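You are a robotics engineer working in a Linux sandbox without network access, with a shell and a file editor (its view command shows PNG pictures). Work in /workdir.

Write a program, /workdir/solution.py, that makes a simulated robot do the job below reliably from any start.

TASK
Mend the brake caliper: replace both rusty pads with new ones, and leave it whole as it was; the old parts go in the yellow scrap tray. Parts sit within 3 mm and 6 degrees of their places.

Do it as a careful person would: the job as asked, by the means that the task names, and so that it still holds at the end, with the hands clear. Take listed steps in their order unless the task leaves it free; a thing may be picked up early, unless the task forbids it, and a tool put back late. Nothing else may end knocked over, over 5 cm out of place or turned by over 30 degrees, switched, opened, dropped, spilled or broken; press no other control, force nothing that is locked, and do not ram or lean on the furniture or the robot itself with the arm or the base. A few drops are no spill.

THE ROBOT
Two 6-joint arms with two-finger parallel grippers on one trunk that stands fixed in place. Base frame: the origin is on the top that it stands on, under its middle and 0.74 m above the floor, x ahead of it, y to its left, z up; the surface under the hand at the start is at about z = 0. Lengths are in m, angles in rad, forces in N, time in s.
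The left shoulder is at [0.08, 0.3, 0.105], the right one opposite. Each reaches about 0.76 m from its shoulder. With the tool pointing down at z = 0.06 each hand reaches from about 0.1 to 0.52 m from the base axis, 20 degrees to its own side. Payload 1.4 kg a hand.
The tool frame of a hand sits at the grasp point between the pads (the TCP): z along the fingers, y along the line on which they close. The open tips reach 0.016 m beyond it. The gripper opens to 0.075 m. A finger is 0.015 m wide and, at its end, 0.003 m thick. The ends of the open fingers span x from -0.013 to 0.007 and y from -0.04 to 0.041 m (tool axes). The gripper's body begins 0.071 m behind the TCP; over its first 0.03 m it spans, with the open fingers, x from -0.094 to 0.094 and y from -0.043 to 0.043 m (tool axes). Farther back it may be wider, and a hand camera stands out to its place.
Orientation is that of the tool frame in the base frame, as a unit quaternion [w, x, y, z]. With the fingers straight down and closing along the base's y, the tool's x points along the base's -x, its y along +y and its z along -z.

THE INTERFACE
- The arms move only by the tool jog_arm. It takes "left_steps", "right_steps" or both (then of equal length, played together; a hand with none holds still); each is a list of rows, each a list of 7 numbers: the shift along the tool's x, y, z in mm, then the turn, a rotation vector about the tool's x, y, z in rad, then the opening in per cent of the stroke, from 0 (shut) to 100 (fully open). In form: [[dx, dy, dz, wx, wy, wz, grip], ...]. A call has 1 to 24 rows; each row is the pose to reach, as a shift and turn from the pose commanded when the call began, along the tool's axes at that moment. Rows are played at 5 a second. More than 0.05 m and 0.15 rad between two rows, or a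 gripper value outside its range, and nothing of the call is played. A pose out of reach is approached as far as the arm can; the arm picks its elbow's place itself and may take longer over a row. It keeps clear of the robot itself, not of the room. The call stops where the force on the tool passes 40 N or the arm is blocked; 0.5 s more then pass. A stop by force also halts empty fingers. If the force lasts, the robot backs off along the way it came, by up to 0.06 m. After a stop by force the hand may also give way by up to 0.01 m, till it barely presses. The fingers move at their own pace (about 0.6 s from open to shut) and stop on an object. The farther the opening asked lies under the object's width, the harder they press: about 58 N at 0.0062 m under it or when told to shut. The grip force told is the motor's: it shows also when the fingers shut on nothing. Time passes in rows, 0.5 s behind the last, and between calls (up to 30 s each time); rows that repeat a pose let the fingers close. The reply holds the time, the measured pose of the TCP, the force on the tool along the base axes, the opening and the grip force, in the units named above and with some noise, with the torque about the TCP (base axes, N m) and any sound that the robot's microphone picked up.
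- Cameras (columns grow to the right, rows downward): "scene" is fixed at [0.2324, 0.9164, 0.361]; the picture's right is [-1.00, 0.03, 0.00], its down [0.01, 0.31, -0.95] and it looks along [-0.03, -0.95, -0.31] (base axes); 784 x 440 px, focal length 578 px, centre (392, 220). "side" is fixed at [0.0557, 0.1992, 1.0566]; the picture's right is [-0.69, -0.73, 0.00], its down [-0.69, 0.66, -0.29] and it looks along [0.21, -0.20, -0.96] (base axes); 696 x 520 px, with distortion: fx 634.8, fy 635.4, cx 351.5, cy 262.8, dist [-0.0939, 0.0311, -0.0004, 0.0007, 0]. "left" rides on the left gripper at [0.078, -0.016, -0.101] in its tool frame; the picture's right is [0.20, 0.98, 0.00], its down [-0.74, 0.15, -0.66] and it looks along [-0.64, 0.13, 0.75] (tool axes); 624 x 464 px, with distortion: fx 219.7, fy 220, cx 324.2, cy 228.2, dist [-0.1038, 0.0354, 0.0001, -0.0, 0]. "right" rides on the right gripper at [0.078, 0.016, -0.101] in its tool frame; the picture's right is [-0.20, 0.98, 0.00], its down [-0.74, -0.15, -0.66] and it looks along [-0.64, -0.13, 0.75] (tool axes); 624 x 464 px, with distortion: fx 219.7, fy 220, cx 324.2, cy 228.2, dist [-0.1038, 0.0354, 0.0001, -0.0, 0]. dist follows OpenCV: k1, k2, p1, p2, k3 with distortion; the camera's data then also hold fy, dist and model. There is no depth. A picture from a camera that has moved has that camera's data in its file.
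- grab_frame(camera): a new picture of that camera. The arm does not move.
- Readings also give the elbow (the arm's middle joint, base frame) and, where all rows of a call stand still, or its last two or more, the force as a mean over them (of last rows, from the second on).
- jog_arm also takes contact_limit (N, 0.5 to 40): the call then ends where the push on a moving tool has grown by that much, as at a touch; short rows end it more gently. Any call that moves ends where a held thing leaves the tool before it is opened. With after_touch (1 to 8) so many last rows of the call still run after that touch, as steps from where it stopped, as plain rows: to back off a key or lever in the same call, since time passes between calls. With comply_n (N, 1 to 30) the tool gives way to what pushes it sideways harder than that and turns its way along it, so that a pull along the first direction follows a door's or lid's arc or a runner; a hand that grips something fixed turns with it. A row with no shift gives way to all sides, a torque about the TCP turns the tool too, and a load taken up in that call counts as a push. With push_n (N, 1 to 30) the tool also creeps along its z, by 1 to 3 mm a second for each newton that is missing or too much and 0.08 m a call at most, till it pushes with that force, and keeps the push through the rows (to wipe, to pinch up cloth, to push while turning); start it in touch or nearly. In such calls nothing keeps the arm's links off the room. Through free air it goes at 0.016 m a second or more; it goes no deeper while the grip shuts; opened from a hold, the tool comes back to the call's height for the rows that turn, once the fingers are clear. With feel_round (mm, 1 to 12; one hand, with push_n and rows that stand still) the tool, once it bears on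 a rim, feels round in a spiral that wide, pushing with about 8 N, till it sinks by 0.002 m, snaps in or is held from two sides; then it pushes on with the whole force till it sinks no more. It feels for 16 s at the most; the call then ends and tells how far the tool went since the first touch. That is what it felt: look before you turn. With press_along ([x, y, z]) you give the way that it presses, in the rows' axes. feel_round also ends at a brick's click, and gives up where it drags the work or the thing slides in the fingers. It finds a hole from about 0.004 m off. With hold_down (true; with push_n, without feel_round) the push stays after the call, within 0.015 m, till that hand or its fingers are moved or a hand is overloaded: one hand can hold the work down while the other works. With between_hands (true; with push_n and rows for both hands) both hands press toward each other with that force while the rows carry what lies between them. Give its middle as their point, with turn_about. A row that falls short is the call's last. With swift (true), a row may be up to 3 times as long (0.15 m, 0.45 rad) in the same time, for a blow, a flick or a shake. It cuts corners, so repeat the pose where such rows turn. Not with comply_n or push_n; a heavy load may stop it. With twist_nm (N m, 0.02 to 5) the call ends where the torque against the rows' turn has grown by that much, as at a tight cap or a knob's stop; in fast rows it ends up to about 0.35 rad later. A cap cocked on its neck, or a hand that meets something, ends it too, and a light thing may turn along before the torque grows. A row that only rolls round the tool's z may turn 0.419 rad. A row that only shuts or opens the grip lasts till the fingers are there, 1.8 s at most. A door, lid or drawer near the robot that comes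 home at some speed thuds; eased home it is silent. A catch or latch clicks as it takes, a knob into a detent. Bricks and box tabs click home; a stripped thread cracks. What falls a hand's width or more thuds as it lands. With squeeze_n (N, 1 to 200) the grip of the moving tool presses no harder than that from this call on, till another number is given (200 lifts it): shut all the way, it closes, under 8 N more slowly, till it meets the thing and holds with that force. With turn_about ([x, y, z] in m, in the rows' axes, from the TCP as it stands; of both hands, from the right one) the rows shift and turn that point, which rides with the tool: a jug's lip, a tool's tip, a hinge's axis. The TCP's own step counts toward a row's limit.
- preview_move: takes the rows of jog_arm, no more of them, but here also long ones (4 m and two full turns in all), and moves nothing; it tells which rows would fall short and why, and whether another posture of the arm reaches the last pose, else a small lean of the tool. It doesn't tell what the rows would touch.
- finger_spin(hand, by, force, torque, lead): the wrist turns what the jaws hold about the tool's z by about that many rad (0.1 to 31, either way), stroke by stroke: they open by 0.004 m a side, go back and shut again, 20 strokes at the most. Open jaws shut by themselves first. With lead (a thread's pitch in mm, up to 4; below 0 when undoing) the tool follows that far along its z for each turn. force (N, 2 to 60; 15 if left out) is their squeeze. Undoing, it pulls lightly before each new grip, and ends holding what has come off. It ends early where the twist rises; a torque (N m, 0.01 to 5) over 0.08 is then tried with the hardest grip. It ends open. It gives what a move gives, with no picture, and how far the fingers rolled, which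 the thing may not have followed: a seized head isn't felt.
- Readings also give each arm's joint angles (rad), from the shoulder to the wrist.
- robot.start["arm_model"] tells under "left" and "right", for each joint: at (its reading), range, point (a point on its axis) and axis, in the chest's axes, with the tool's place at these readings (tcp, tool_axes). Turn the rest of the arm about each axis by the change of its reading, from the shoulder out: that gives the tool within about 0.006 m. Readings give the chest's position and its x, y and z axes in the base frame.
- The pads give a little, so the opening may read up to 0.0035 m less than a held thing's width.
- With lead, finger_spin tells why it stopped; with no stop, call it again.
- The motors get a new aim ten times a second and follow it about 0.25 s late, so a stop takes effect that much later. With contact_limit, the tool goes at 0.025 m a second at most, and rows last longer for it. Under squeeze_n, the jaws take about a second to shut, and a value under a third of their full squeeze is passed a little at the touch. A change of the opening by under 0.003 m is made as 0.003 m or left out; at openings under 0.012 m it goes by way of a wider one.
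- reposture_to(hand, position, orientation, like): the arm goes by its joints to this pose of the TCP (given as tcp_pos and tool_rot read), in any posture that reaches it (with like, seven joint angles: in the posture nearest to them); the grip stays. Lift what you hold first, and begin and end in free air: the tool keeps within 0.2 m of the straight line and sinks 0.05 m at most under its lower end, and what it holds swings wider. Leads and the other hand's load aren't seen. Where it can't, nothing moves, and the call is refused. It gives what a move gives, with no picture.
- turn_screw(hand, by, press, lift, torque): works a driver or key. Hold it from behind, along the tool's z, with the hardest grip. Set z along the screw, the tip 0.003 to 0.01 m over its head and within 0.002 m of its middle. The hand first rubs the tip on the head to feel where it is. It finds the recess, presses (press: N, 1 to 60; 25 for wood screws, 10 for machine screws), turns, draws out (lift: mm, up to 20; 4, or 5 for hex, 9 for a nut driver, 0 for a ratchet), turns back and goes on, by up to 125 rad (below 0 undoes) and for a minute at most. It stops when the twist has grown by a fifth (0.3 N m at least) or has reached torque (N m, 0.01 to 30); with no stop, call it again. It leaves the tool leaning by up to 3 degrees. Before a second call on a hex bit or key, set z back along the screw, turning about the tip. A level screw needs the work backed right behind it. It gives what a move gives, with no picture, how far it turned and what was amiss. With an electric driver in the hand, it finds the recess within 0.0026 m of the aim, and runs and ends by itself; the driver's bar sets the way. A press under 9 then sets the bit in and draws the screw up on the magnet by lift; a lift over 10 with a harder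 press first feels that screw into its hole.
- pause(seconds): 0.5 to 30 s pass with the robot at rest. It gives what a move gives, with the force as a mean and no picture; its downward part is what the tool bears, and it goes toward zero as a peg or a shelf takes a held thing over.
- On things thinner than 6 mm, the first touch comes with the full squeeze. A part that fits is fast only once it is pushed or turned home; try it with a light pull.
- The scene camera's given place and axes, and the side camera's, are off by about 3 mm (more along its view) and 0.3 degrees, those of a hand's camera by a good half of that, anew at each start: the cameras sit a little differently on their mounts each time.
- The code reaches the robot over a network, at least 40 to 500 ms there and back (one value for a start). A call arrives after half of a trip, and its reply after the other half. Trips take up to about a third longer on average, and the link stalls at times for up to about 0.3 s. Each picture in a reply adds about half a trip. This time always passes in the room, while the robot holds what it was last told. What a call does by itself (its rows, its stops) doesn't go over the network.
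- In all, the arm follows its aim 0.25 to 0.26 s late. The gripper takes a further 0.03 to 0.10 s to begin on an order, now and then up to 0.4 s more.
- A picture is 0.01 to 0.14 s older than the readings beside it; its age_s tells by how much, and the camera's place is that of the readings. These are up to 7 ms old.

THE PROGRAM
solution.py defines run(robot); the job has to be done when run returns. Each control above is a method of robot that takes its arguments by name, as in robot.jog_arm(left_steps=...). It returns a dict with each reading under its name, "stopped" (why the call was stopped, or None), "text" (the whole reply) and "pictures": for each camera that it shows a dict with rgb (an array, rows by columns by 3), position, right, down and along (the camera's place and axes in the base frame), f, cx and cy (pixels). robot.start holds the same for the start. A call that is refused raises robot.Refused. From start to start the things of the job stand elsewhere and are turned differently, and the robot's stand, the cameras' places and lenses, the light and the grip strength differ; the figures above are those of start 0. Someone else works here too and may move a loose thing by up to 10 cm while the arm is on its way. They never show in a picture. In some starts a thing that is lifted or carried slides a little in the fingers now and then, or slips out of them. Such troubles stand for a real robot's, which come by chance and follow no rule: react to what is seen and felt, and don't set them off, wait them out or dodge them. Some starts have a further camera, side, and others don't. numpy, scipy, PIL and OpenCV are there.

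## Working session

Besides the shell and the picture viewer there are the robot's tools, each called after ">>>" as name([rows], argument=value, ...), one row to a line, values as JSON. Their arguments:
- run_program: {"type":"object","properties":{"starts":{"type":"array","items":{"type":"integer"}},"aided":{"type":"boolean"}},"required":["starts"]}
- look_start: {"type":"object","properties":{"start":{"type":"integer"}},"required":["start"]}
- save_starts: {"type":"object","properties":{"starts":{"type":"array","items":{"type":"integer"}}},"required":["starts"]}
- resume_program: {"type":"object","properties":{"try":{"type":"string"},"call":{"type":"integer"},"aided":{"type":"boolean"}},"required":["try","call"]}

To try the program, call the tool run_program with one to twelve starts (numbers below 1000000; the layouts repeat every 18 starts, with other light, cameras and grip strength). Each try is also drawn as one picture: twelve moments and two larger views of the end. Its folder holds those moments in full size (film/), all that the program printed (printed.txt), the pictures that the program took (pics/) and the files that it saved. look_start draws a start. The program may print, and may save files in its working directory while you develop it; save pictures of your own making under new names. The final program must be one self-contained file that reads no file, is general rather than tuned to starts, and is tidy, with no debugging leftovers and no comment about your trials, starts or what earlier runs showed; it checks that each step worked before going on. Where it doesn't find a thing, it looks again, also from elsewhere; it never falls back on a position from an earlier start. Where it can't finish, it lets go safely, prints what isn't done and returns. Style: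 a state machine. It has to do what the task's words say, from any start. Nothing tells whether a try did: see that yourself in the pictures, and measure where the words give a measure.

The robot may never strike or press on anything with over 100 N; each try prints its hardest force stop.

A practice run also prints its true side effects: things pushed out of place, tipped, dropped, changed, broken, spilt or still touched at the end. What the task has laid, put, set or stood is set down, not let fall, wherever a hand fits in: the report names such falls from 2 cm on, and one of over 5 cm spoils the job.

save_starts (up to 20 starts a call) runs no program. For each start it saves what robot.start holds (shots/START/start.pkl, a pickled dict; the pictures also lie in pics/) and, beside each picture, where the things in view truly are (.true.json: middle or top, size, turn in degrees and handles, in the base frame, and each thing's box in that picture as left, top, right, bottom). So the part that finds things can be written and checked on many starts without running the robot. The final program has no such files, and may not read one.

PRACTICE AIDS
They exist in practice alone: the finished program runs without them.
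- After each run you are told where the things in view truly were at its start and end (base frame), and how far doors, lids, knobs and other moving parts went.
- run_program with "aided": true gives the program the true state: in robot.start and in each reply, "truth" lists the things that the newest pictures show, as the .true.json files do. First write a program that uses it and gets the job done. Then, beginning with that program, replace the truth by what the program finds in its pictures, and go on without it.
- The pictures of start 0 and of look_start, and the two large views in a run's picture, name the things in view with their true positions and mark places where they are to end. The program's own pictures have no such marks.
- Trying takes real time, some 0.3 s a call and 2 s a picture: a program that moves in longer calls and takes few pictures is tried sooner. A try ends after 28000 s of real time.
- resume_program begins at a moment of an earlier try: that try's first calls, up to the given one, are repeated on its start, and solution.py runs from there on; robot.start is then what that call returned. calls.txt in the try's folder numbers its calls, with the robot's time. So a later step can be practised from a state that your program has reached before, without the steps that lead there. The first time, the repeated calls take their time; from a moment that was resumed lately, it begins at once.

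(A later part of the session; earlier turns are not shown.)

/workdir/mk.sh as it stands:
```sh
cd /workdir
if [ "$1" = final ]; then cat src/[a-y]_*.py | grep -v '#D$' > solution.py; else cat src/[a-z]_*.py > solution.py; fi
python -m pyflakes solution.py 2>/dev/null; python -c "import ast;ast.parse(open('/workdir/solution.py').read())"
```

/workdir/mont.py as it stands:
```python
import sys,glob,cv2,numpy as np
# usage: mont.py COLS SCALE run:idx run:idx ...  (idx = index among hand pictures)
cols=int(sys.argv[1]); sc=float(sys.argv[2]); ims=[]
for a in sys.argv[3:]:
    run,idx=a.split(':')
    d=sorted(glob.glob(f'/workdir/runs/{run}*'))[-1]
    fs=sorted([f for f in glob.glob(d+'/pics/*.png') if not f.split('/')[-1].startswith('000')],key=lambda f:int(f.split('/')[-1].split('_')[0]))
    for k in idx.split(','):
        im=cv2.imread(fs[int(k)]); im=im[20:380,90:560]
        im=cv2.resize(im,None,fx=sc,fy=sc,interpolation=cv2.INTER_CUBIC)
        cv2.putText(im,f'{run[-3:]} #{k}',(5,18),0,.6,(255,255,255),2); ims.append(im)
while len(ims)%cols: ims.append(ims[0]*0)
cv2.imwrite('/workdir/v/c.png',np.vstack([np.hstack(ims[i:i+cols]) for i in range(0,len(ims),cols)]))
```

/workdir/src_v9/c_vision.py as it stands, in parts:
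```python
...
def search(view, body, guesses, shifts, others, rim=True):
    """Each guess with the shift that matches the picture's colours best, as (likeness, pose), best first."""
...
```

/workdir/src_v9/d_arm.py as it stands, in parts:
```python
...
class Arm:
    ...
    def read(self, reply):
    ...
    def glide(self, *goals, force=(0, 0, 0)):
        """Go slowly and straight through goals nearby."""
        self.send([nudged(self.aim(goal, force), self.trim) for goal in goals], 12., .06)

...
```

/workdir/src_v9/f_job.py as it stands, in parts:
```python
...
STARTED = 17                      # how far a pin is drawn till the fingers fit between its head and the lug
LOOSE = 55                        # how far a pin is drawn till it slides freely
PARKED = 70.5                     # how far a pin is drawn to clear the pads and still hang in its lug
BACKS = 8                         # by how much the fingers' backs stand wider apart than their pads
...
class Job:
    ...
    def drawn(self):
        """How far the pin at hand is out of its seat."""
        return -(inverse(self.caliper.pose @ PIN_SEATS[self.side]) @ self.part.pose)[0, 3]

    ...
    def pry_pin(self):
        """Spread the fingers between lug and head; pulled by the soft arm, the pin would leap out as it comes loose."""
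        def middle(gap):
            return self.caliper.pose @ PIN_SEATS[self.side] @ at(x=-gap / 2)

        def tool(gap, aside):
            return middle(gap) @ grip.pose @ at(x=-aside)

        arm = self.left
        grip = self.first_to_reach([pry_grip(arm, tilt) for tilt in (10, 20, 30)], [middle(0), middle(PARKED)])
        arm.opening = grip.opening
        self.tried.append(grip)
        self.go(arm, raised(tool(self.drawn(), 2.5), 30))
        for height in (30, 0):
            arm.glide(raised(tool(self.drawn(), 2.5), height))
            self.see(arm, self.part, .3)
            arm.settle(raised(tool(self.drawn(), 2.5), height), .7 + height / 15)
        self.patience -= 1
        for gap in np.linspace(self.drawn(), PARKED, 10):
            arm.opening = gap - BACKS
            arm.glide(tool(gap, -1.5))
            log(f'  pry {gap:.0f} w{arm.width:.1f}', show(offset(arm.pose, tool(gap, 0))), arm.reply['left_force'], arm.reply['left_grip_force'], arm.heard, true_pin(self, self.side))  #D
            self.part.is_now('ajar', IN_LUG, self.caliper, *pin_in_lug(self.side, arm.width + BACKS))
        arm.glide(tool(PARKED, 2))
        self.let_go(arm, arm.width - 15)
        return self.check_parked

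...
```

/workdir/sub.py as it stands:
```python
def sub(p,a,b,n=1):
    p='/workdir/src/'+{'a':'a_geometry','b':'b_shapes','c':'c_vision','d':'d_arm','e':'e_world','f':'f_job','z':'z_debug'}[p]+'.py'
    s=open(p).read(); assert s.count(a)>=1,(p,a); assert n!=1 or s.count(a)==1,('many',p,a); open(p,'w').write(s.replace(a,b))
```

View /workdir/v/c.png

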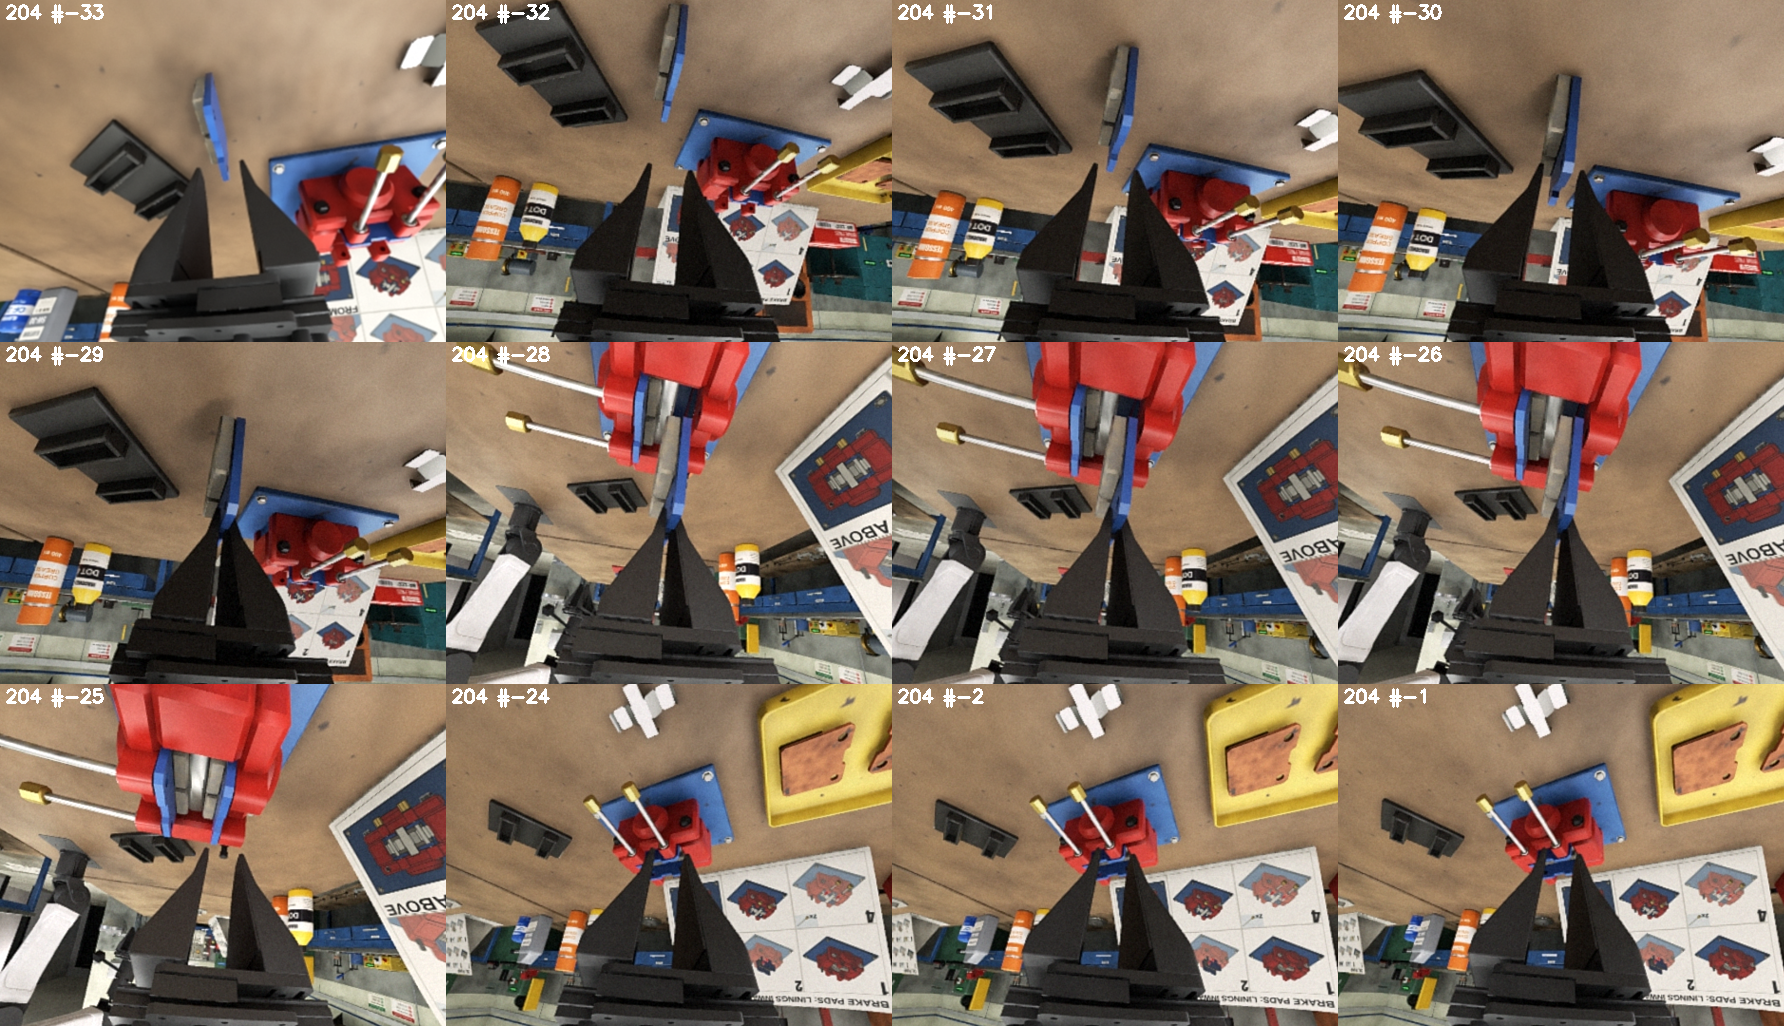

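```bash
cd /workdir && python - <<'EOF'
exec(open('/workdir/sub.py').read())
sub('f','''LOOSE = 55                        # how far a pin is drawn till it slides freely
''','''LOOSE = 53                        # how far a pin is drawn till it slides freely
''')
sub('f','''[middle(0), middle(PARKED)])''','''[middle(0), middle(LOOSE)])''')
sub('f','''        for gap in np.linspace(self.drawn(), PARKED, 10):''','''        for gap in np.linspace(self.drawn(), LOOSE + 3, 7):''')
sub('f','''        arm.glide(tool(PARKED, 2))
''','''        arm.glide(tool(gap, 2))
''')
EOF
sh mk.sh; grep -h "^released" runs/0[23]*/out.txt | awk '{print $2}' | sort -n | tr '\n' ' '; echo; grep -h "^drawn" runs/0[12]*/out.txt runs/03[0-6]*/out.txt | grep '(' | awk '$2>60' | cut -c1-60 | tr '\n' ';' | cut -c1-3000
```

```text
-2.34 -1.35 -1.04 -0.51 -0.35 -0.21 0.05 0.11 0.33 0.72 0.75 0.77 0.79 0.87 0.94 0.94 1.08 1.1 1.22 1.24 1.27 1.36 1.39 1.4 1.42 1.42 1.42 1.44 1.47 1.51 1.51 1.52 1.54 1.54 1.56 1.57 1.57 1.58 1.58 1.58 1.6 1.63 1.68 1.68 1.68 1.69 1.71 1.75 1.78 1.78 1.78 1.79 1.79 1.8 1.82 1.84 1.87 1.92 1.92 1.94 1.94 1.94 1.98 1.99 2.02 2.05 2.09 2.1 2.1 2.1 2.15 2.17 2.2 2.22 2.24 2.26 2.31 2.33 2.43 2.51 2.55 2.61 2.74 6.24 10.54 12.6 13.33 14.41 15.04 15.41 16.06 17.03 18.75 21.68 22.07 22.68 22.83 68.1 68.31 68.31 68.56 68.99 69.13 69.32 69.4 69.42 69.43 69.59 69.93 70.0 70.0 70.09 70.22 70.34 70.36 70.38 70.51 70.53 70.53 70.53 70.54 70.55 70.57 70.7 70.8 70.83 70.84 70.9 70.94 70.95 71.02 71.05 71.08 71.15 71.17 71.17 71.17 71.22 71.25 71.26 71.28 71.29 71.35 71.37 71.42 71.48 71.78 71.84 71.86 71.88 71.96 72.06 72.09 72.14 72.19 72.22 72.23 72.24 72.26 72.28 72.29 72.39 72.42 72.46 72.5 72.54 72.6 72.64 72.65 72.66 72.68 72.68 72.75 72.78 73.17 73.18 73.18 73.18 73.21 73.35 73.36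 73.36 73.41 74.1 74.12 
drawn 71.22 [(70, 0, 86, 0.0, 1)];drawn 70.91 [(69, 0, 86, 0.0, 1)];drawn 69.47 [(69, 0, 86, 0.0, 0)];drawn 73.57 [(73, 0, 86, -1.0, 0)];drawn 70.49 [(69, 0, 86, 0.0, 1)];drawn 69.83 [(70, 0, 87, 0.0, 0)];drawn 72.24 [(72, 1, 86, -1.0, 1)];drawn 68.5 [(66, 0, 86, -1.0, 1)];drawn 69.63 [(70, 1, 86, -1.0, 1)];drawn 70.19 [(70, 0, 87, -1.0, 0)];drawn 70.16 [(70, 0, 86, -1.0, 1)];drawn 72.84 [(72, 0, 86, 0.0, 1)];drawn 70.48 [(69, 0, 86, 0.0, 2)];drawn 68.58 [(70, 0, 86, -1.0, 1)];drawn 74.92 [(75, 0, 87, 0.0, 1)];drawn 69.84 [(69, 0, 86, -1.0, 1)];drawn 70.49 [(70, 0, 86, 0.0, 1)];drawn 70.68 [(70, 0, 86, -1.0, 1)];drawn 71.02 [(69, 0, 86, -1.0, 1)];drawn 69.32 [(67, 0, 86, 0.0, 1)];drawn 70.0 [(72, 0, 86, -1.0, 1)];drawn 71.03 [(70, 0, 86, -1.0, 1)];drawn 70.86 [(68, 0, 86, 0.0, 1)];drawn 71.59 [(72, 0, 87, -1.0, 0)];drawn 73.67 [(73, 0, 87, 0.0, 1)];drawn 71.06 [(70, 0, 87, -1.0, 0)];drawn 71.87 [(71, 0, 86, 0.0, 2)];drawn 72.07 [(73, 0, 86, 0.0, 1)];drawn 71.52 [(71, 0, 86, -1.0, 1)];drawn 71.77 [(73, 0, 87, -1.0, 0)];drawn 71.42 [(72, 0, 87, -1.0, 1)];drawn 72.54 [(73, 0, 87, -1.0, 1)];drawn 71.17 [(71, 0, 87, -1.0, 1)];drawn 73.39 [(74, 0, 87, 0.0, 1)];drawn 69.99 [(70, 0, 86, 0.0, 1)];drawn 73.49 [(73, 0, 86, -1.0, 1)];drawn 72.95 [(71, 0, 87, -1.0, 1)];drawn 71.64 [(69, 0, 86, -1.0, 1)];drawn 71.27 [(71, 0, 86, -1.0, 1)];drawn 73.38 [(72, 0, 87, 0.0, 0)];drawn 71.66 [(70, 0, 86, 0.0, 0)];drawn 71.09 [(71, 0, 87, -1.0, 0)];drawn 71.89 [(72, 0, 86, -1.0, 1)];drawn 74.13 [(74, 0, 86, 0.0, 1)];drawn 69.03 [(68, 0, 87, 0.0, 1)];drawn 70.64 [(71, 0, 87, -1.0, 1)];drawn 68.07 [(67, 0, 87, -1.0, 0)];drawn 69.12 [(68, 0, 86, -1.0, 0)];drawn 72.49 [(72, 0, 87, 0.0, 1)];drawn 72.07 [(70, 0, 86, -1.0, 0)];drawn 70.43 [(68, 0, 86, 0.0, 1)];drawn 72.91 [(73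, 0, 86, -1.0, 1)];drawn 70.37 [(69, 0, 86, -1.0, 1)];drawn 75.84 [(74, 0, 86, -1.0, 1)];drawn 70.56 [(69, 0, 86, -1.0, 1)];drawn 71.41 [(69, 0, 87, 0.0, 0)];drawn 68.79 [(71, 0, 86, 0.0, 1)];drawn 70.26 [(71, 0, 86, 0.0, 1)];drawn 73.07 [(74, 0, 86, -1.0, 1)];drawn 72.07 [(72, 0, 86, -1.0, 1)];drawn 69.84 [(68, 0, 86, -1.0, 1)];drawn 72.3 [(70, 0, 87, -1.0, 1)];drawn 71.52 [(69, 0, 86, -1.0, 1)];drawn 72.17 [(72, 0, 87, -1.0, 0)];drawn 71.4 [(70, 0, 86, 0.0, 1)];drawn 72.93 [(73, 0, 87, 0.0, 1)];drawn 73.05 [(72, 0, 87, -1.0, 0)];drawn 71.21 [(70, 1, 87, -1.0, 0)];drawn 76.07 [(76, 0, 87, -1.0, 1)];drawn 71.84 [(71, 0, 87, -1.0, 0)];drawn 71.66 [(69, 0, 87, 0.0, 0)];drawn 69.18 [(68, 0, 86, 0.0, 0)];drawn 70.99 [(72, 0, 86, -1.0, 0)];drawn 68.83 [(69, 0, 87, 0.0, 1)];drawn 70.38 [(70, 0, 87, 0.0, 0)];drawn 72.86 [(72, 0, 86, 0.0, 1)];drawn 71.32 [(70, 0, 86, -1.0, 1)];drawn 73.28 [(72, 0, 87, -1.0, 0)];drawn 69.22 [(67, 0, 87, 0.0, 1)];drawn 72.57 [(73, 0, 87, -1.0, 1)];drawn 71.18 [(71, 0, 86, 0.0, 1)];drawn 75.01 [(75, 0, 87, 0.0, 1)];drawn 70.85 [(70, 0, 87, 0.0, 0)];drawn 74.98 [(75, 0, 87, -1.0, 1)];drawn 71.59 [(71, 0, 87, -1.0, 1)];drawn 69.9 [(71, 0, 86, -1.0, 0)];drawn 72.4 [(74, 0, 86, -1.0, 0
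```

>>> run_program(starts=[201,211], aided=true)

```text
start 201: the program ran to its end; ended at 591 s after 496 calls; force stops 0; side effects: none; picture: runs/040_start201/film.png
truly, at the start (base frame, m): new blue pad middle [0.33, -0.314, 0.043], turned -79.0 degrees; new blue pad middle [0.399, -0.3, 0.043], turned -79.0 degrees; pad spring middle [0.31, -0.05, 0.087], turned -90.0 degrees; pad pin middle [0.302, -0.026, 0.087], turned -90.0 degrees; pad pin middle [0.302, -0.074, 0.087], turned -90.0 degrees; rusty pad middle [0.296, -0.05, 0.063], turned -90.0 degrees; rusty pad middle [0.324, -0.05, 0.063], turned 90.0 degrees; scrap top [0.27, 0.205, 0.004], turned -90.0 degrees; pad holder middle [0.365, -0.307, 0.013], turned -79.0 degrees; yellow scrap tray middle [0.27, 0.205, 0.014], turned -90.0 degrees; brake pad box middle [0.62, 0.44, 0.038], turned -86.0 degrees; brake fluid bottle middle [0.63, -0.47, 0.088], turned -90.0 degrees; leaflet middle [0.528, 0.017, 0.133], turned -96.0 degrees; copper grease can middle [0.62, -0.57, 0.108], turned -105.0 degrees
truly, at the end (base frame, m): new blue pad middle [0.296, -0.049, 0.063], turned -90.0 degrees; new blue pad middle [0.324, -0.051, 0.063], turned 90.0 degrees; pad spring middle [0.312, -0.05, 0.087], turned -90.0 degrees; pad pin middle [0.302, -0.026, 0.087], turned -90.0 degrees; pad pin middle [0.302, -0.074, 0.087], turned -90.0 degrees; rusty pad middle [0.285, 0.163, 0.012], turned -11.0 degrees; rusty pad middle [0.288, 0.256, 0.012], turned 176.0 degrees; scrap top [0.27, 0.205, 0.004], turned -90.0 degrees; pad holder middle [0.364, -0.307, 0.013], turned -79.0 degrees; yellow scrap tray middle [0.27, 0.205, 0.014], turned -90.0 degrees; copper grease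 can middle [0.62, -0.57, 0.108], turned -105.0 degrees; brake pad box middle [0.62, 0.44, 0.038], turned -86.0 degrees; brake fluid bottle middle [0.63, -0.47, 0.088], turned -90.0 degrees
Both pads are replaced, and the caliper is whole again.

start 211: the program ran to its end; ended at 541 s after 477 calls; force stops 0; side effects: none; picture: runs/040_start211/film.png
truly, at the start (base frame, m): new blue pad middle [0.185, -0.102, 0.043], turned -67.0 degrees; new blue pad middle [0.249, -0.075, 0.043], turned -67.0 degrees; pad spring middle [0.36, 0.1, 0.087], turned -90.0 degrees; pad pin middle [0.352, 0.124, 0.087], turned -90.0 degrees; pad pin middle [0.352, 0.076, 0.087], turned -90.0 degrees; rusty pad middle [0.346, 0.1, 0.063], turned -90.0 degrees; rusty pad middle [0.374, 0.1, 0.063], turned 90.0 degrees; scrap top [0.32, 0.355, 0.004], turned -90.0 degrees; yellow scrap tray middle [0.32, 0.355, 0.014], turned -90.0 degrees; leaflet middle [0.572, 0.194, 0.133], turned -96.0 degrees; brake fluid bottle middle [0.68, -0.32, 0.088], turned -90.0 degrees; copper grease can middle [0.67, -0.42, 0.108], turned -105.0 degrees; pad holder middle [0.217, -0.089, 0.013], turned -67.0 degrees; brake pad box middle [0.67, 0.59, 0.038], turned -86.0 degrees; engine oil bottle middle [0.67, -0.65, 0.112], turned -82.0 degrees
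truly, at the end (base frame, m): new blue pad middle [0.346, 0.101, 0.063], turned -90.0 degrees; new blue pad middle [0.374, 0.1, 0.063], turned 90.0 degrees; pad spring middle [0.36, 0.101, 0.087], turned -91.0 degrees; pad pin middle [0.352, 0.124, 0.087], turned -90.0 degrees; pad pin middle [0.352, 0.076, 0.087], turned -90.0 degrees; rusty pad middle [0.321, 0.308, 0.012], turned 2.0 degrees; rusty pad middle [0.318, 0.402, 0.012], turned 178.0 degrees; scrap top [0.32, 0.355, 0.004], turned -90.0 degrees; yellow scrap tray middle [0.32, 0.355, 0.014], turned -90.0 degrees; pad holder middle [0.217, -0.088, 0.013], turned -67.0 degrees
Both pads are replaced, and the caliper is whole again.
```

```bash
cd /workdir && grep -E "^== (press|draw|pry)|^  slide|^  pry|^released|^drawn|^grasp pin|^spring" runs/040_start201/out.txt | cut -c1-130
```

```text
grasp pin 13.6 [0.9 0.4 -0.2 -0.2 -0.2 0.1]
== draw_pin pin -1 72.6
  slide 4 F0.0 [4.2 0.2 -0.3 -0.3 -0.9 0.3] [2.7, -1.4, 0.3]  [(0, 0, 87, 0.0, 0)]
  slide 5 F1.2 [3.8 -0.8 -0.6 -0.0 -0.9 0.2] [5.6, -4.3, 0.5]  [(0, 0, 87, 0.0, 0)]
  slide 6 F2.3 [4.1 -1.1 -0.8 -0.1 -1.0 0.1] [4.7, 2.4, 0.4]  [(0, 0, 87, 0.0, 0)]
  slide 7 F3.5 [4.0 -0.6 -0.8 0.1 -1.3 -0.1] [7.4, 1.8, 0.6]  [(0, 0, 87, 0.0, 0)]
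  slide 8 F4.7 [4.3 -1.0 -0.7 0.2 -1.4 -0.1] [10.2, -3.9, -0.7]  [(0, 0, 87, 0.0, 0)]
  slide 8 F6.0 [3.7 -0.6 -0.8 0.3 -1.5 -0.3] [11.8, 1.8, 0.8]  [(0, 0, 87, 0.0, 0)]
  slide 9 F7.1 [2.7 -0.6 -0.7 0.5 -1.6 -0.2] [11.8, 2.9, 0.3]  [(2, 0, 87, 0.0, 0)]
  slide 11 F7.9 [2.6 -1.0 -0.3 0.5 -1.6 -0.2] [12.9, -3.3, 0.6]  [(4, 0, 87, 0.0, 0)]
  slide 14 F8.7 [-0.1 -0.5 -0.7 0.6 -1.2 -0.5] [10.3, 3.5, -0.2]  [(9, 0, 87, 0.0, 0)]
  slide 18 F8.8 [1.4 -0.7 -0.3 0.7 -1.4 -0.3] [12.8, -0.8, 0.0]  [(13, 0, 87, 0.0, 0)]
  slide 22 F9.2 [0.8 -0.6 -0.6 0.5 -1.7 -0.4] [12.8, -2.5, 0.4]  [(17, 0, 87, 0.0, 0)]
  slide 26 F9.5 [1.1 -0.5 -0.5 0.5 -1.4 -0.6] [11.9, -2.9, -0.1]  [(20, 0, 87, 0.0, 0)]
  slide 30 F9.9 [0.1 -0.6 -0.7 0.6 -1.6 -0.7] [12.4, -1.5, 0.8]  [(25, 0, 87, 0.0, 0)]
  slide 32 F10.0 [-0.7 -0.5 -0.5 0.7 -1.6 -0.8] [11.6, -1.5, 1.3]  [(28, 0, 87, 0.0, 0)]
drawn 26.85 [(28, 0, 87, 0.0, 0)]
== pry_pin pin -1 89.4
  pry 28 w18.9 [-1.1 -1.9 0.0 -0.7 0.1 0.2] [0.1, -3.5, 2.6] 0.1  [(28, 0, 87, 0.0, 1)]
  pry 32 w21.7 [-0.2 -1.9 0.1 -1.0 0.1 0.2] [0.6, -2.8, 2.4] 0.0  [(31, 0, 87, 0.0, 1)]
  pry 37 w26.7 [-0.3 -2.2 0.2 -1.3 0.5 0.2] [0.3, -2.3, 1.9] 0.1  [(36, 0, 87, 0.0, 0)]
  pry 42 w31.6 [-1.0 -2.5 0.2 -0.9 0.7 -0.0] [0.2, -2.4, 2.4] 0.1  [(41, 0, 87, 0.0, 0)]
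  pry 47 w38.1 [-1.0 -1.9 0.3 -1.2 0.3 0.0] [0.8, -3.9, 3.2] 0.1  [(47, 0, 87, 0.0, 0)]
  pry 51 w43.1 [-1.5 -1.6 -0.0 -1.2 0.4 0.0] [-0.2, -3.4, 2.0] 0.0 pop [(52, 0, 86, 0.0, 3)]
  pry 56 w48.0 [-1.9 -1.7 0.5 -0.8 0.9 -0.2] [-0.2, -2.2, 4.0] 0.1  [(57, 0, 85, 0.0, 3)]
drawn 56.6 [(57, 0, 85, 0.0, 3)]
grasp pin 13.3 [0.1 0.3 -1.1 0.2 0.2 0.1]
== draw_pin pin -1 122.5
  slide 62 F0.0 [-1.0 0.7 -1.0 0.4 0.2 0.0] [0.2, 4.0, -1.8]  [(64, 0, 87, -1.0, 0)]
  slide 68 F0.0 [-0.0 -0.6 -0.8 0.2 0.4 -0.0] [0.3, 2.2, -0.5]  [(67, 0, 87, 0.0, 0)]
  slide 70 F0.0 [0.1 0.3 -0.3 0.2 0.2 -0.0] [0.7, -2.6, 0.4]  [(70, 1, 87, 0.0, 0)]
drawn 71.59 [(70, 0, 84, 1.0, 4)]
grasp pin 13.6 [-0.3 -0.3 -0.8 0.1 0.1 -0.2]
== draw_pin pin 1 137.8
  slide 5 F0.0 [3.3 -1.7 -0.6 -0.1 -0.4 0.1] [1.5, 1.8, -0.6]  [(0, 0, 87, 0.0, 0)]
  slide 7 F1.0 [4.3 -2.0 -0.8 -0.1 -0.9 0.1] [4.3, -2.2, 0.9]  [(0, 0, 87, 0.0, 0)]
  slide 7 F2.3 [4.0 -2.4 -0.7 -0.2 -1.0 -0.0] [5.5, -2.1, 0.8]  [(0, 0, 87, 0.0, 0)]
  slide 8 F3.5 [4.0 -2.3 -0.7 -0.1 -1.1 0.1] [7.5, -1.4, -0.7]  [(0, 0, 87, 0.0, 0)]
  slide 9 F4.8 [4.2 -2.3 -0.9 0.2 -1.4 -0.0] [10.7, -1.6, 0.1]  [(0, 0, 87, 1.0, 0)]
  slide 10 F6.1 [3.8 -1.9 -1.0 0.1 -1.7 -0.1] [12.1, -1.5, -0.4]  [(1, 0, 87, 1.0, 0)]
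  slide 11 F7.3 [3.5 -1.9 -1.0 0.1 -1.7 -0.1] [11.8, -0.5, -0.5]  [(2, 0, 87, 1.0, 0)]
  slide 12 F8.5 [1.0 -1.8 -0.9 0.2 -1.4 -0.3] [10.2, 3.1, 0.2]  [(5, 0, 87, 0.0, 0)]
  slide 16 F8.8 [1.3 -1.8 -0.6 0.1 -1.4 -0.5] [11.6, -1.2, -0.5]  [(9, 0, 87, 0.0, 0)]
  slide 19 F9.2 [-0.2 -1.5 -0.6 0.2 -1.2 -0.5] [10.5, 2.5, 0.0]  [(14, 0, 87, 0.0, -1)]
  slide 25 F9.2 [0.9 -1.9 -0.4 0.3 -1.3 -0.3] [12.6, -1.6, 1.2]  [(18, 0, 87, 0.0, -1)]
  slide 29 F9.5 [0.4 -1.8 -0.4 0.2 -1.3 -0.4] [12.1, -0.8, 1.2]  [(22, 0, 87, 0.0, -1)]
  slide 32 F9.7 [-0.2 -1.6 -0.7 0.2 -1.4 -0.7] [11.9, -2.6, 1.1]  [(26, 0, 87, 0.0, 0)]
drawn 26.27 [(26, 0, 87, 0.0, 0)]
== pry_pin pin 1 153.9
  pry 26 w17.0 [-0.8 -1.4 -0.4 -0.5 0.2 0.1] [-0.3, -2.6, 4.2] 0.1  [(27, 0, 87, 0.0, 0)]
  pry 31 w21.1 [-0.7 -1.5 -0.1 -0.9 0.6 0.1] [1.1, -1.6, 0.7] 0.1  [(31, 0, 87, 0.0, 0)]
  pry 36 w26.0 [-0.5 -1.6 0.0 -1.0 0.6 -0.1] [0.2, -1.4, 3.3] 0.1  [(36, 0, 87, 0.0, 0)]
  pry 41 w31.0 [-0.8 -1.7 0.1 -1.1 0.5 -0.2] [0.8, -1.7, 2.3] 0.1  [(41, 0, 87, 0.0, 0)]
  pry 46 w37.5 [-1.3 -2.2 0.1 -0.9 0.7 -0.1] [0.1, -2.7, 4.0] 0.0  [(47, 0, 87, 0.0, 0)]
  pry 51 w43.4 [-2.1 -1.3 -0.6 -0.8 0.9 -0.2] [-0.2, -3.2, 3.0] 0.1 pop [(56, 0, 85, 0.0, 3)]
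  pry 56 w48.0 [-1.9 -1.8 -0.5 -0.9 0.8 0.0] [0.0, -2.2, 2.3] 0.0  [(57, 0, 85, 0.0, 3)]
drawn 56.5 [(57, 0, 85, 0.0, 3)]
grasp pin 13.6 [0.4 0.0 -0.4 0.1 -0.2 -0.2]
== draw_pin pin 1 185.4
  slide 62 F0.0 [0.1 0.8 -0.5 0.0 -0.2 0.0] [0.4, -3.0, 0.9]  [(63, 0, 86, -1.0, 0)]
  slide 67 F0.0 [0.7 -0.2 -0.7 -0.2 -0.3 0.1] [0.5, -1.7, -0.2]  [(66, 0, 86, -1.0, 0)]
  slide 70 F0.3 [0.5 -0.4 -0.7 -0.2 -0.3 0.1] [1.3, -3.7, 0.7]  [(69, 0, 86, 0.0, 0)]
drawn 69.74 [(69, 0, 84, 0.0, 4)]
spring [1.8 0.4 -0.3 -0.1 -0.2 -0.1] [([2, 0, 87], -90.0, 0)]
grasp pin 13.0 [0.8 -0.7 -0.6 0.0 -0.1 0.2]
== press_pin pin -1 521.9
  slide 67 F0.0 [-1.0 0.3 0.8 0.1 0.1 0.1] [-0.6, 2.6, -1.1]  [(67, 0, 87, 0.0, 0)]
  slide 63 F0.3 [-0.9 0.1 0.5 0.1 0.0 -0.0] [-0.7, 1.2, -0.5]  [(63, 0, 87, 0.0, 0)]
  slide 59 F0.6 [0.1 0.2 0.2 -0.0 -0.2 0.0] [-0.1, -1.5, 0.1]  [(58, 0, 87, 0.0, 0)]
  slide 54 F0.5 [-0.4 0.3 0.4 0.1 -0.2 0.1] [0.2, 3.3, -2.9]  [(53, 0, 87, 0.0, 0)]
  slide 50 F0.6 [-1.7 0.4 0.7 0.1 0.2 -0.0] [-2.2, 2.2, -0.8]  [(51, 0, 87, -1.0, 0)]
  slide 46 F1.1 [-3.7 0.7 1.2 0.3 0.8 0.0] [-3.4, 3.7, -1.2]  [(50, 0, 87, -1.0, -1)]
  slide 45 F2.2 [-1.3 1.4 0.9 0.0 0.7 0.1] [-2.6, -3.6, 2.3]  [(47, 0, 87, -1.0, 0)]
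  slide 41 F2.6 [-1.7 1.2 0.9 -0.0 0.8 0.2] [-5.3, 2.6, -0.8]  [(44, 0, 87, 0.0, 0)]
  slide 38 F3.2 [-3.9 2.1 0.5 -0.1 1.2 -0.1] [-7.5, 3.8, -0.2]  [(43, 1, 87, -1.0, 0)]
  slide 37 F4.3 [-4.0 2.2 0.7 -0.0 1.6 0.2] [-6.1, -3.2, 2.6]  [(43, 1, 87, -1.0, 0)]
  slide 36 F5.5 [-3.8 2.4 0.8 -0.0 1.6 0.1] [-9.7, -1.1, 1.5]  [(42, 1, 87, -1.0, 0)]
  slide 35 F6.7 [-3.7 2.5 0.5 0.1 1.6 0.1] [-12.7, 1.6, 0.1]  [(42, 1, 87, -1.0, 0)]
  slide 34 F7.8 [-3.6 2.8 0.3 -0.2 1.9 0.4] [-12.6, -3.3, 3.4]  [(41, 1, 87, -1.0, 0)]
  slide 33 F8.9 [-4.3 2.9 -0.0 -0.3 2.2 0.4] [-14.1, -1.7, 2.7]  [(41, 1, 87, -1.0, 0)]
  slide 33 F10.2 [-1.0 2.4 0.0 -0.3 2.2 0.6] [-12.2, -0.3, -1.6]  [(37, 0, 87, 0.0, 1)]
  slide 29 F10.5 [-0.6 2.3 0.2 -0.6 2.1 0.7] [-13.9, -1.6, -1.8]  [(33, 0, 87, 0.0, 1)]
  slide 25 F10.8 [0.0 2.5 -0.0 -0.3 2.0 0.7] [-13.1, 2.2, -1.2]  [(28, 0, 87, 0.0, 1)]
  slide 20 F10.8 [0.2 2.4 -0.4 -0.3 2.0 0.7] [-14.4, 3.6, -1.0]  [(23, 0, 87, 0.0, 1)]
  slide 15 F10.8 [-0.7 2.5 -0.1 -0.5 1.8 0.8] [-13.2, -4.1, 2.8]  [(19, 0, 87, 0.0, 1)]
  slide 11 F11.1 [0.5 2.2 -0.3 -0.4 1.7 0.9] [-12.4, 2.8, -2.4]  [(14, 0, 87, 0.0, 1)]
  slide 6 F11.0 [0.9 2.5 0.1 -0.4 1.8 1.1] [-12.8, 2.7, -3.8]  [(8, 0, 87, 0.0, 1)]
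  slide -0 F10.8 [0.4 2.8 -0.3 -0.5 1.7 0.9] [-13.4, 1.3, -1.0]  [(3, 0, 87, 0.0, 1)]
  slide -5 F10.7 [-1.5 3.0 -0.1 -0.5 2.1 0.9] [-16.1, 2.4, -2.1] snap [(0, 0, 87, 0.0, 0)]
  slide -9 F11.2 [-4.1 3.1 0.6 -0.5 3.2 0.7] [-18.1, 2.9, -1.0]  [(0, 0, 87, 0.0, 0)]
released 2.29 [(0, 0, 87, 0.0, 1)]
grasp pin 13.6 [0.1 0.4 0.3 -0.1 0.1 -0.2]
== press_pin pin 1 559.0
  slide 65 F0.0 [-0.5 0.5 0.6 -0.0 0.1 0.3] [-0.9, 1.5, -1.8]  [(66, 0, 87, -1.0, 0)]
  slide 61 F0.2 [-0.1 0.5 1.0 0.1 0.1 0.3] [-0.5, 2.2, -0.8]  [(61, 0, 88, -1.0, 0)]
  slide 56 F0.2 [0.7 0.4 0.4 -0.0 0.0 0.2] [0.1, 1.2, -1.2]  [(55, 0, 87, -1.0, 0)]
  slide 50 F0.0 [-0.8 0.4 0.1 0.2 0.3 0.2] [-1.9, 2.7, 0.0]  [(51, 0, 87, -1.0, 0)]
  slide 46 F0.3 [-3.4 0.4 0.5 0.4 0.9 0.0] [-3.5, 3.0, 0.1]  [(50, 0, 87, -1.0, -1)]
  slide 45 F1.4 [-3.0 1.2 0.7 0.4 0.9 0.1] [-4.4, 0.2, -0.1]  [(49, 0, 87, 0.0, 0)]
  slide 43 F2.3 [-0.8 1.3 -0.0 0.3 0.7 -0.0] [-3.5, 1.1, -0.8]  [(45, 0, 87, -1.0, 0)]
  slide 39 F2.6 [-2.7 1.6 -0.0 0.2 1.0 0.1] [-7.1, 1.1, 0.7]  [(43, 0, 87, -1.0, 0)]
  slide 37 F3.5 [-3.8 2.1 0.3 0.3 1.6 0.1] [-8.8, 2.3, -0.2]  [(42, 1, 87, -1.0, 0)]
  slide 36 F4.7 [-4.0 1.9 1.1 0.3 2.2 0.3] [-8.8, 3.4, -0.5]  [(42, 0, 87, -1.0, 0)]
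  slide 35 F6.0 [-4.3 2.2 0.8 0.4 2.1 0.2] [-10.2, 1.2, 0.1]  [(42, 1, 87, -1.0, 0)]
  slide 34 F7.3 [-3.7 2.5 0.3 0.3 2.2 0.2] [-13.1, 1.4, 0.6]  [(41, 1, 87, -1.0, 0)]
  slide 33 F8.5 [-1.6 2.1 0.6 0.1 2.0 0.5] [-11.0, -2.7, 2.3]  [(38, 0, 87, -1.0, 0)]
  slide 30 F9.1 [-1.5 2.7 0.4 0.0 2.1 0.3] [-12.0, 2.0, -0.6]  [(35, 1, 87, -1.0, 0)]
  slide 27 F9.6 [-0.2 1.9 0.4 -0.0 1.8 0.6] [-12.0, 3.4, -5.2]  [(30, 0, 87, 0.0, 0)]
  slide 22 F9.7 [-0.2 2.3 0.3 0.1 1.8 0.5] [-11.1, 1.0, -0.6]  [(26, 0, 87, 0.0, 0)]
  slide 17 F9.9 [0.8 2.1 0.0 0.1 1.5 0.8] [-12.0, 1.6, 0.3]  [(20, 0, 87, 0.0, 0)]
  slide 12 F9.7 [-0.1 2.2 0.0 0.2 1.5 0.7] [-12.1, 3.0, -1.6]  [(15, 0, 87, 0.0, 0)]
  slide 7 F9.7 [1.1 2.3 -0.1 0.4 1.4 0.8] [-12.2, 2.5, -1.5]  [(10, 0, 87, 0.0, 1)]
  slide 1 F9.5 [0.3 2.4 -0.2 0.3 1.5 0.7] [-12.2, 1.8, -0.3]  [(4, 0, 87, 0.0, 1)]
  slide -4 F9.4 [-0.4 2.6 -0.2 0.3 1.4 0.6] [-12.5, 1.8, -1.5] snap [(0, 0, 87, 0.0, 1)]
  slide -8 F9.6 [-4.1 2.8 0.2 0.2 2.3 0.7] [-16.1, 3.5, 0.2]  [(0, 0, 87, 0.0, 0)]
released 1.97 [(0, 0, 87, 0.0, 1)]
```

```bash
cd /workdir && python - <<'EOF'
import glob,re
rows=[]
for f in sorted(glob.glob('runs/0[234]*/out.txt')):
    L=open(f).read().split('\n')
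    i=0
    while i<len(L):
        if L[i].startswith('== press_pin'):
            j=i+1
            while j<len(L) and not L[j].startswith('=='): j+=1
            seg=L[i:j]; sl=[l for l in seg if l.startswith('  slide')]
            F=[float(re.search(r'F([\d.]+)',l).group(1)) for l in sl]
            snap=[l.split()[1] for l in sl if 'snap' in l or 'click' in l]
            rel=[l for l in seg if l.startswith('released')]
            rows.append((f.split('/')[1],len(sl),max(F or [0]),snap,sl[-1].split()[1] if sl else '',rel[0][9:] if rel else None))
            i=j
        else: i+=1
print(len(rows))
for r in rows:
    if r[1]>29 or not r[3] or r[2]>20: print(r)
import numpy as np
print(np.percentile([r[2] for r in rows if r[3]],[0,10,50,90,100]))
print(sorted(int(r[3][0]) for r in rows if r[3]))
EOF
```

```text
86
('026_start103', 30, 12.1, ['-1'], '-6', '2.15 []')
('026_start105', 36, 15.0, ['-3'], '-6', '2.05 []')
('026_start107', 31, 13.9, ['-5'], '-8', '1.87 []')
('028_start109', 43, 17.1, ['-6'], '-11', '-1.04 []')
('035_start112', 35, 19.7, ['-1'], '-9', '1.92 []')
('035_start112', 30, 13.7, ['-5'], '-8', '1.68 []')
('035_start147', 32, 10.7, ['-7'], '-10', '1.58 []')
[ 8.8   9.85 12.1  14.9  19.7 ]
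[-10, -8, -7, -7, -7, -7, -7, -7, -6, -6, -6, -6, -6, -6, -6, -6, -6, -6, -6, -6, -5, -5, -5, -5, -5, -5, -5, -5, -5, -5, -5, -5, -5, -5, -5, -5, -5, -5, -5, -4, -4, -4, -4, -4, -4, -4, -4, -4, -3, -3, -3, -3, -3, -3, -3, -3, -3, -3, -3, -3, -3, -3, -3, -3, -2, -2, -2, -2, -2, -2, -1, -1, -1, -1, -1, -1, -1, -1, -1, -1, -1, 0, 0, 0, 0, 1]
```

```bash
cd /workdir && ls runs | wc -l; for f in runs/0[1-4]*/out.txt; do awk -v f=$f '/^==/{s=$0} /^TROUBLE.*(slipped|not in the fingers)/{print f, "|", s, "|", $0}' $f; done | cut -c1-220; ls -d runs/0[1-4]* | sed 's/.*start//' | sort -n | uniq | tr '\n' ' '
```

```text
120
runs/012_start1/out.txt | == lay_in_tray 135.6 | TROUBLE the old pad is not in the fingers as it was
runs/014_start4/out.txt | == take old pad -1 108.2 | TROUBLE something slipped out of the left hand [([-14, -1, 63], -90.0, 0), ([14, 0, 63], 90.0, 0)]
runs/017_start3/out.txt | == take new pad -1 232.3 | TROUBLE something slipped out of the left hand [([-130, -82, 33], -15.0, 0), ([89, -250, 43], -79.0, 0)]
runs/017_start3/out.txt | == take new pad 1 313.2 | TROUBLE something slipped out of the right hand [([-14, 0, 63], -90.0, 0), ([88, -249, 43], -78.0, 0)]
runs/017_start6/out.txt | == take new pad 1 295.0 | TROUBLE something slipped out of the left hand [([-14, 0, 63], -90.0, 0), ([13, -195, 33], 149.0, 0)]
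runs/017_start6/out.txt | == seat_spring spring 0 387.8 | TROUBLE something slipped out of the left hand [([-225, 62, 6], 40.0, 0)]
runs/018_start10/out.txt | == take new pad 1 300.5 | TROUBLE the new pad is not in the fingers as it was [([-14, 1, 63], -90.0, 0), ([33, -160, 37], 167.0, 2)]
runs/018_start10/out.txt | == seat_pad new pad 1 318.7 | TROUBLE something slipped out of the left hand [([-14, 1, 63], -90.0, 0), ([48, -125, 14], 168.0, 81)]
runs/018_start2/out.txt | == seat_spring spring 0 476.4 | TROUBLE the spring is not in the fingers as it was [([-2, 4, 113], -90.0, 53)]
runs/018_start2/out.txt | == seat_spring spring 0 481.5 | TROUBLE the spring is not in the fingers as it was [([-1, 3, 114], -89.0, 53)]
runs/018_start2/out.txt | == seat_spring spring 0 484.2 | TROUBLE the spring is not in the fingers as it was [([-1, 3, 114], -89.0, 53)]
runs/018_start2/out.txt | == seat_spring spring 0 487.0 | TROUBLE the spring is not in the fingers as it was [([-1, 3, 113], -89.0, 53)]
runs/018_start2/out.txt | == seat_spring spring 0 489.8 | TROUBLE the spring is not in the fingers as it was [([-1, 3, 113], -89.0, 53)]
runs/018_start2/out.txt | == seat_spring spring 0 492.6 | TROUBLE the spring is not in the fingers as it was [([-1, 3, 113], -89.0, 53)]
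runs/018_start2/out.txt | == seat_spring spring 0 495.6 | TROUBLE the spring is not in the fingers as it was [([-2, 4, 113], -90.0, 53)]
runs/018_start2/out.txt | == seat_spring spring 0 498.5 | TROUBLE the spring is not in the fingers as it was [([-1, 3, 114], -89.0, 53)]
runs/018_start2/out.txt | == seat_spring spring 0 501.2 | TROUBLE the spring is not in the fingers as it was [([-1, 3, 114], -89.0, 53)]
runs/018_start2/out.txt | == seat_spring spring 0 504.0 | TROUBLE the spring is not in the fingers as it was [([0, 3, 114], -89.0, 53)]
runs/020_start14/out.txt | == seat_pad new pad 1 312.1 | TROUBLE something slipped out of the left hand [([-14, 1, 63], -90.0, 0), ([-81, -204, 21], -75.0, 66)]
runs/020_start15/out.txt | == seat_spring spring 0 361.7 | TROUBLE something slipped out of the left hand [([-159, -63, 6], -95.0, 0)]
runs/020_start17/out.txt | == take old pad 1 152.6 | TROUBLE something slipped out of the left hand [([-30, 204, 12], -14.0, 90), ([14, 1, 63], 90.0, 0)]
runs/020_start17/out.txt | == set_down new pad 1 364.3 | TROUBLE something slipped out of the right hand [([-14, 1, 63], -90.0, 0), ([-165, -44, 8], 159.0, 90)]
runs/023_start5/out.txt | == set_down new pad -1 532.5 | TROUBLE something slipped out of the right hand [([-66, -236, 43], -94.0, 0), ([-206, -84, 32], -146.0, 83)]
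runs/023_start5/out.txt | == seat_pad new pad -1 966.4 | TROUBLE something slipped out of the left hand [([-66, -236, 43], -94.0, 0), ([-265, 52, 33], -37.0, 1)]
runs/025_start14/out.txt | == set_down new pad -1 383.4 | TROUBLE something slipped out of the right hand [([-219, -109, 21], 139.0, 83), ([22, -219, 43], -80.0, 0)]
runs/026_start103/out.txt | == set_down spring 0 128.4 | TROUBLE something slipped out of the left hand []
runs/028_start110/out.txt | == set_down spring 0 147.6 | TROUBLE something slipped out of the left hand []
runs/028_start111/out.txt | == take old pad -1 194.6 | TROUBLE something slipped out of the left hand []
runs/032_start128/out.txt | == take spring 0 131.7 | TROUBLE something slipped out of the left hand []
runs/032_start129/out.txt | == set_down new pad 1 408.8 | TROUBLE something slipped out of the right hand []
runs/032_start129/out.txt | == take new pad 1 438.5 | TROUBLE something slipped out of the left hand []
runs/032_start129/out.txt | == set_down new pad 1 744.5 | TROUBLE something slipped out of the right hand []
runs/032_start129/out.txt | == set_down new pad 1 785.8 | TROUBLE something slipped out of the right hand []
runs/032_start129/out.txt | == take new pad 1 864.7 | TROUBLE something slipped out of the right hand []
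runs/032_start129/out.txt | == set_down new pad 1 1028.6 | TROUBLE something slipped out of the right hand []
runs/037_start165/out.txt | == take old pad 1 215.6 | TROUBLE something slipped out of the left hand []
0 1 2 3 4 5 6 7 8 9 10 11 12 13 14 15 16 17 100 101 102 103 104 105 106 107 108 109 110 111 112 113 114 115 116 117 118 119 122 125 128 129 135 146 147 153 160 164 165 171 200 201 202 203 204 205 206 207 208 209 210 211 
```

```bash
cd /workdir && cat dev/m1.py | head -120; ls dev; grep -n "" runs/038_start204/calls.txt | sed -n '125,160p' | cut -d: -f2 | tr '\n' ';'; python mont.py 4 0.95 038_start204:19,20,21,22,23,24,25,26
```

```text
exec(open('/workdir/dev/mock.py').read())
for k in sys.argv[1:]:
    OUT=open(f'/tmp/mock_L{k}.txt','w'); m=Mock(int(k)); run(m); print(k,end=': '); m.report(); sys.stdout.flush()
ba1.py
balls.py
base.py
c1.py
c2.py
col.py
e1.py
e2.py
e3.py
e4.py
exp.py
fp.pkl
g1.py
g2.py
joint.py
lay.pkl
lib.py
m1.py
m2.py
mock.py
models.py
p003.pkl
par.pkl
par2.pkl
pins_only.py
plan.py
pops.py
reach.py
refit.py
s1.py
sl.py
t1.py
t2.py
t3.py
t4.py
t5.py
t6.py
t7.py
t8.py
t9.py
u1.py
vis.py
w1.py
w2.py
w3.py
w4.py
w5.py
w6.py
y_test.py
125 165.2 s jog_arm;126 166.5 s jog_arm;127 166.7 s grab_frame;128 167.5 s preview_move;129 169.5 s jog_arm;130 169.7 s grab_frame;131 171.6 s jog_arm;132 171.7 s grab_frame;133 173.2 s jog_arm;134 174.0 s jog_arm;135 176.3 s jog_arm;136 177.7 s jog_arm;137 177.8 s grab_frame;138 178.4 s preview_move;139 181.1 s jog_arm;140 182.2 s jog_arm;141 182.5 s preview_move;142 184.4 s jog_arm;143 184.5 s grab_frame;144 196.3 s jog_arm;145 196.5 s grab_frame;146 198.3 s jog_arm;147 198.5 s grab_frame;148 199.8 s jog_arm;149 201.3 s jog_arm;150 203.9 s jog_arm;151 204.1 s grab_frame;152 207.4 s jog_arm;153 207.6 s grab_frame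;154 208.3 s preview_move;155 213.5 s jog_arm;156 213.7 s grab_frame;157 215.7 s jog_arm;158 216.6 s jog_arm;159 217.5 s jog_arm;160 218.4 s jog_arm;
```

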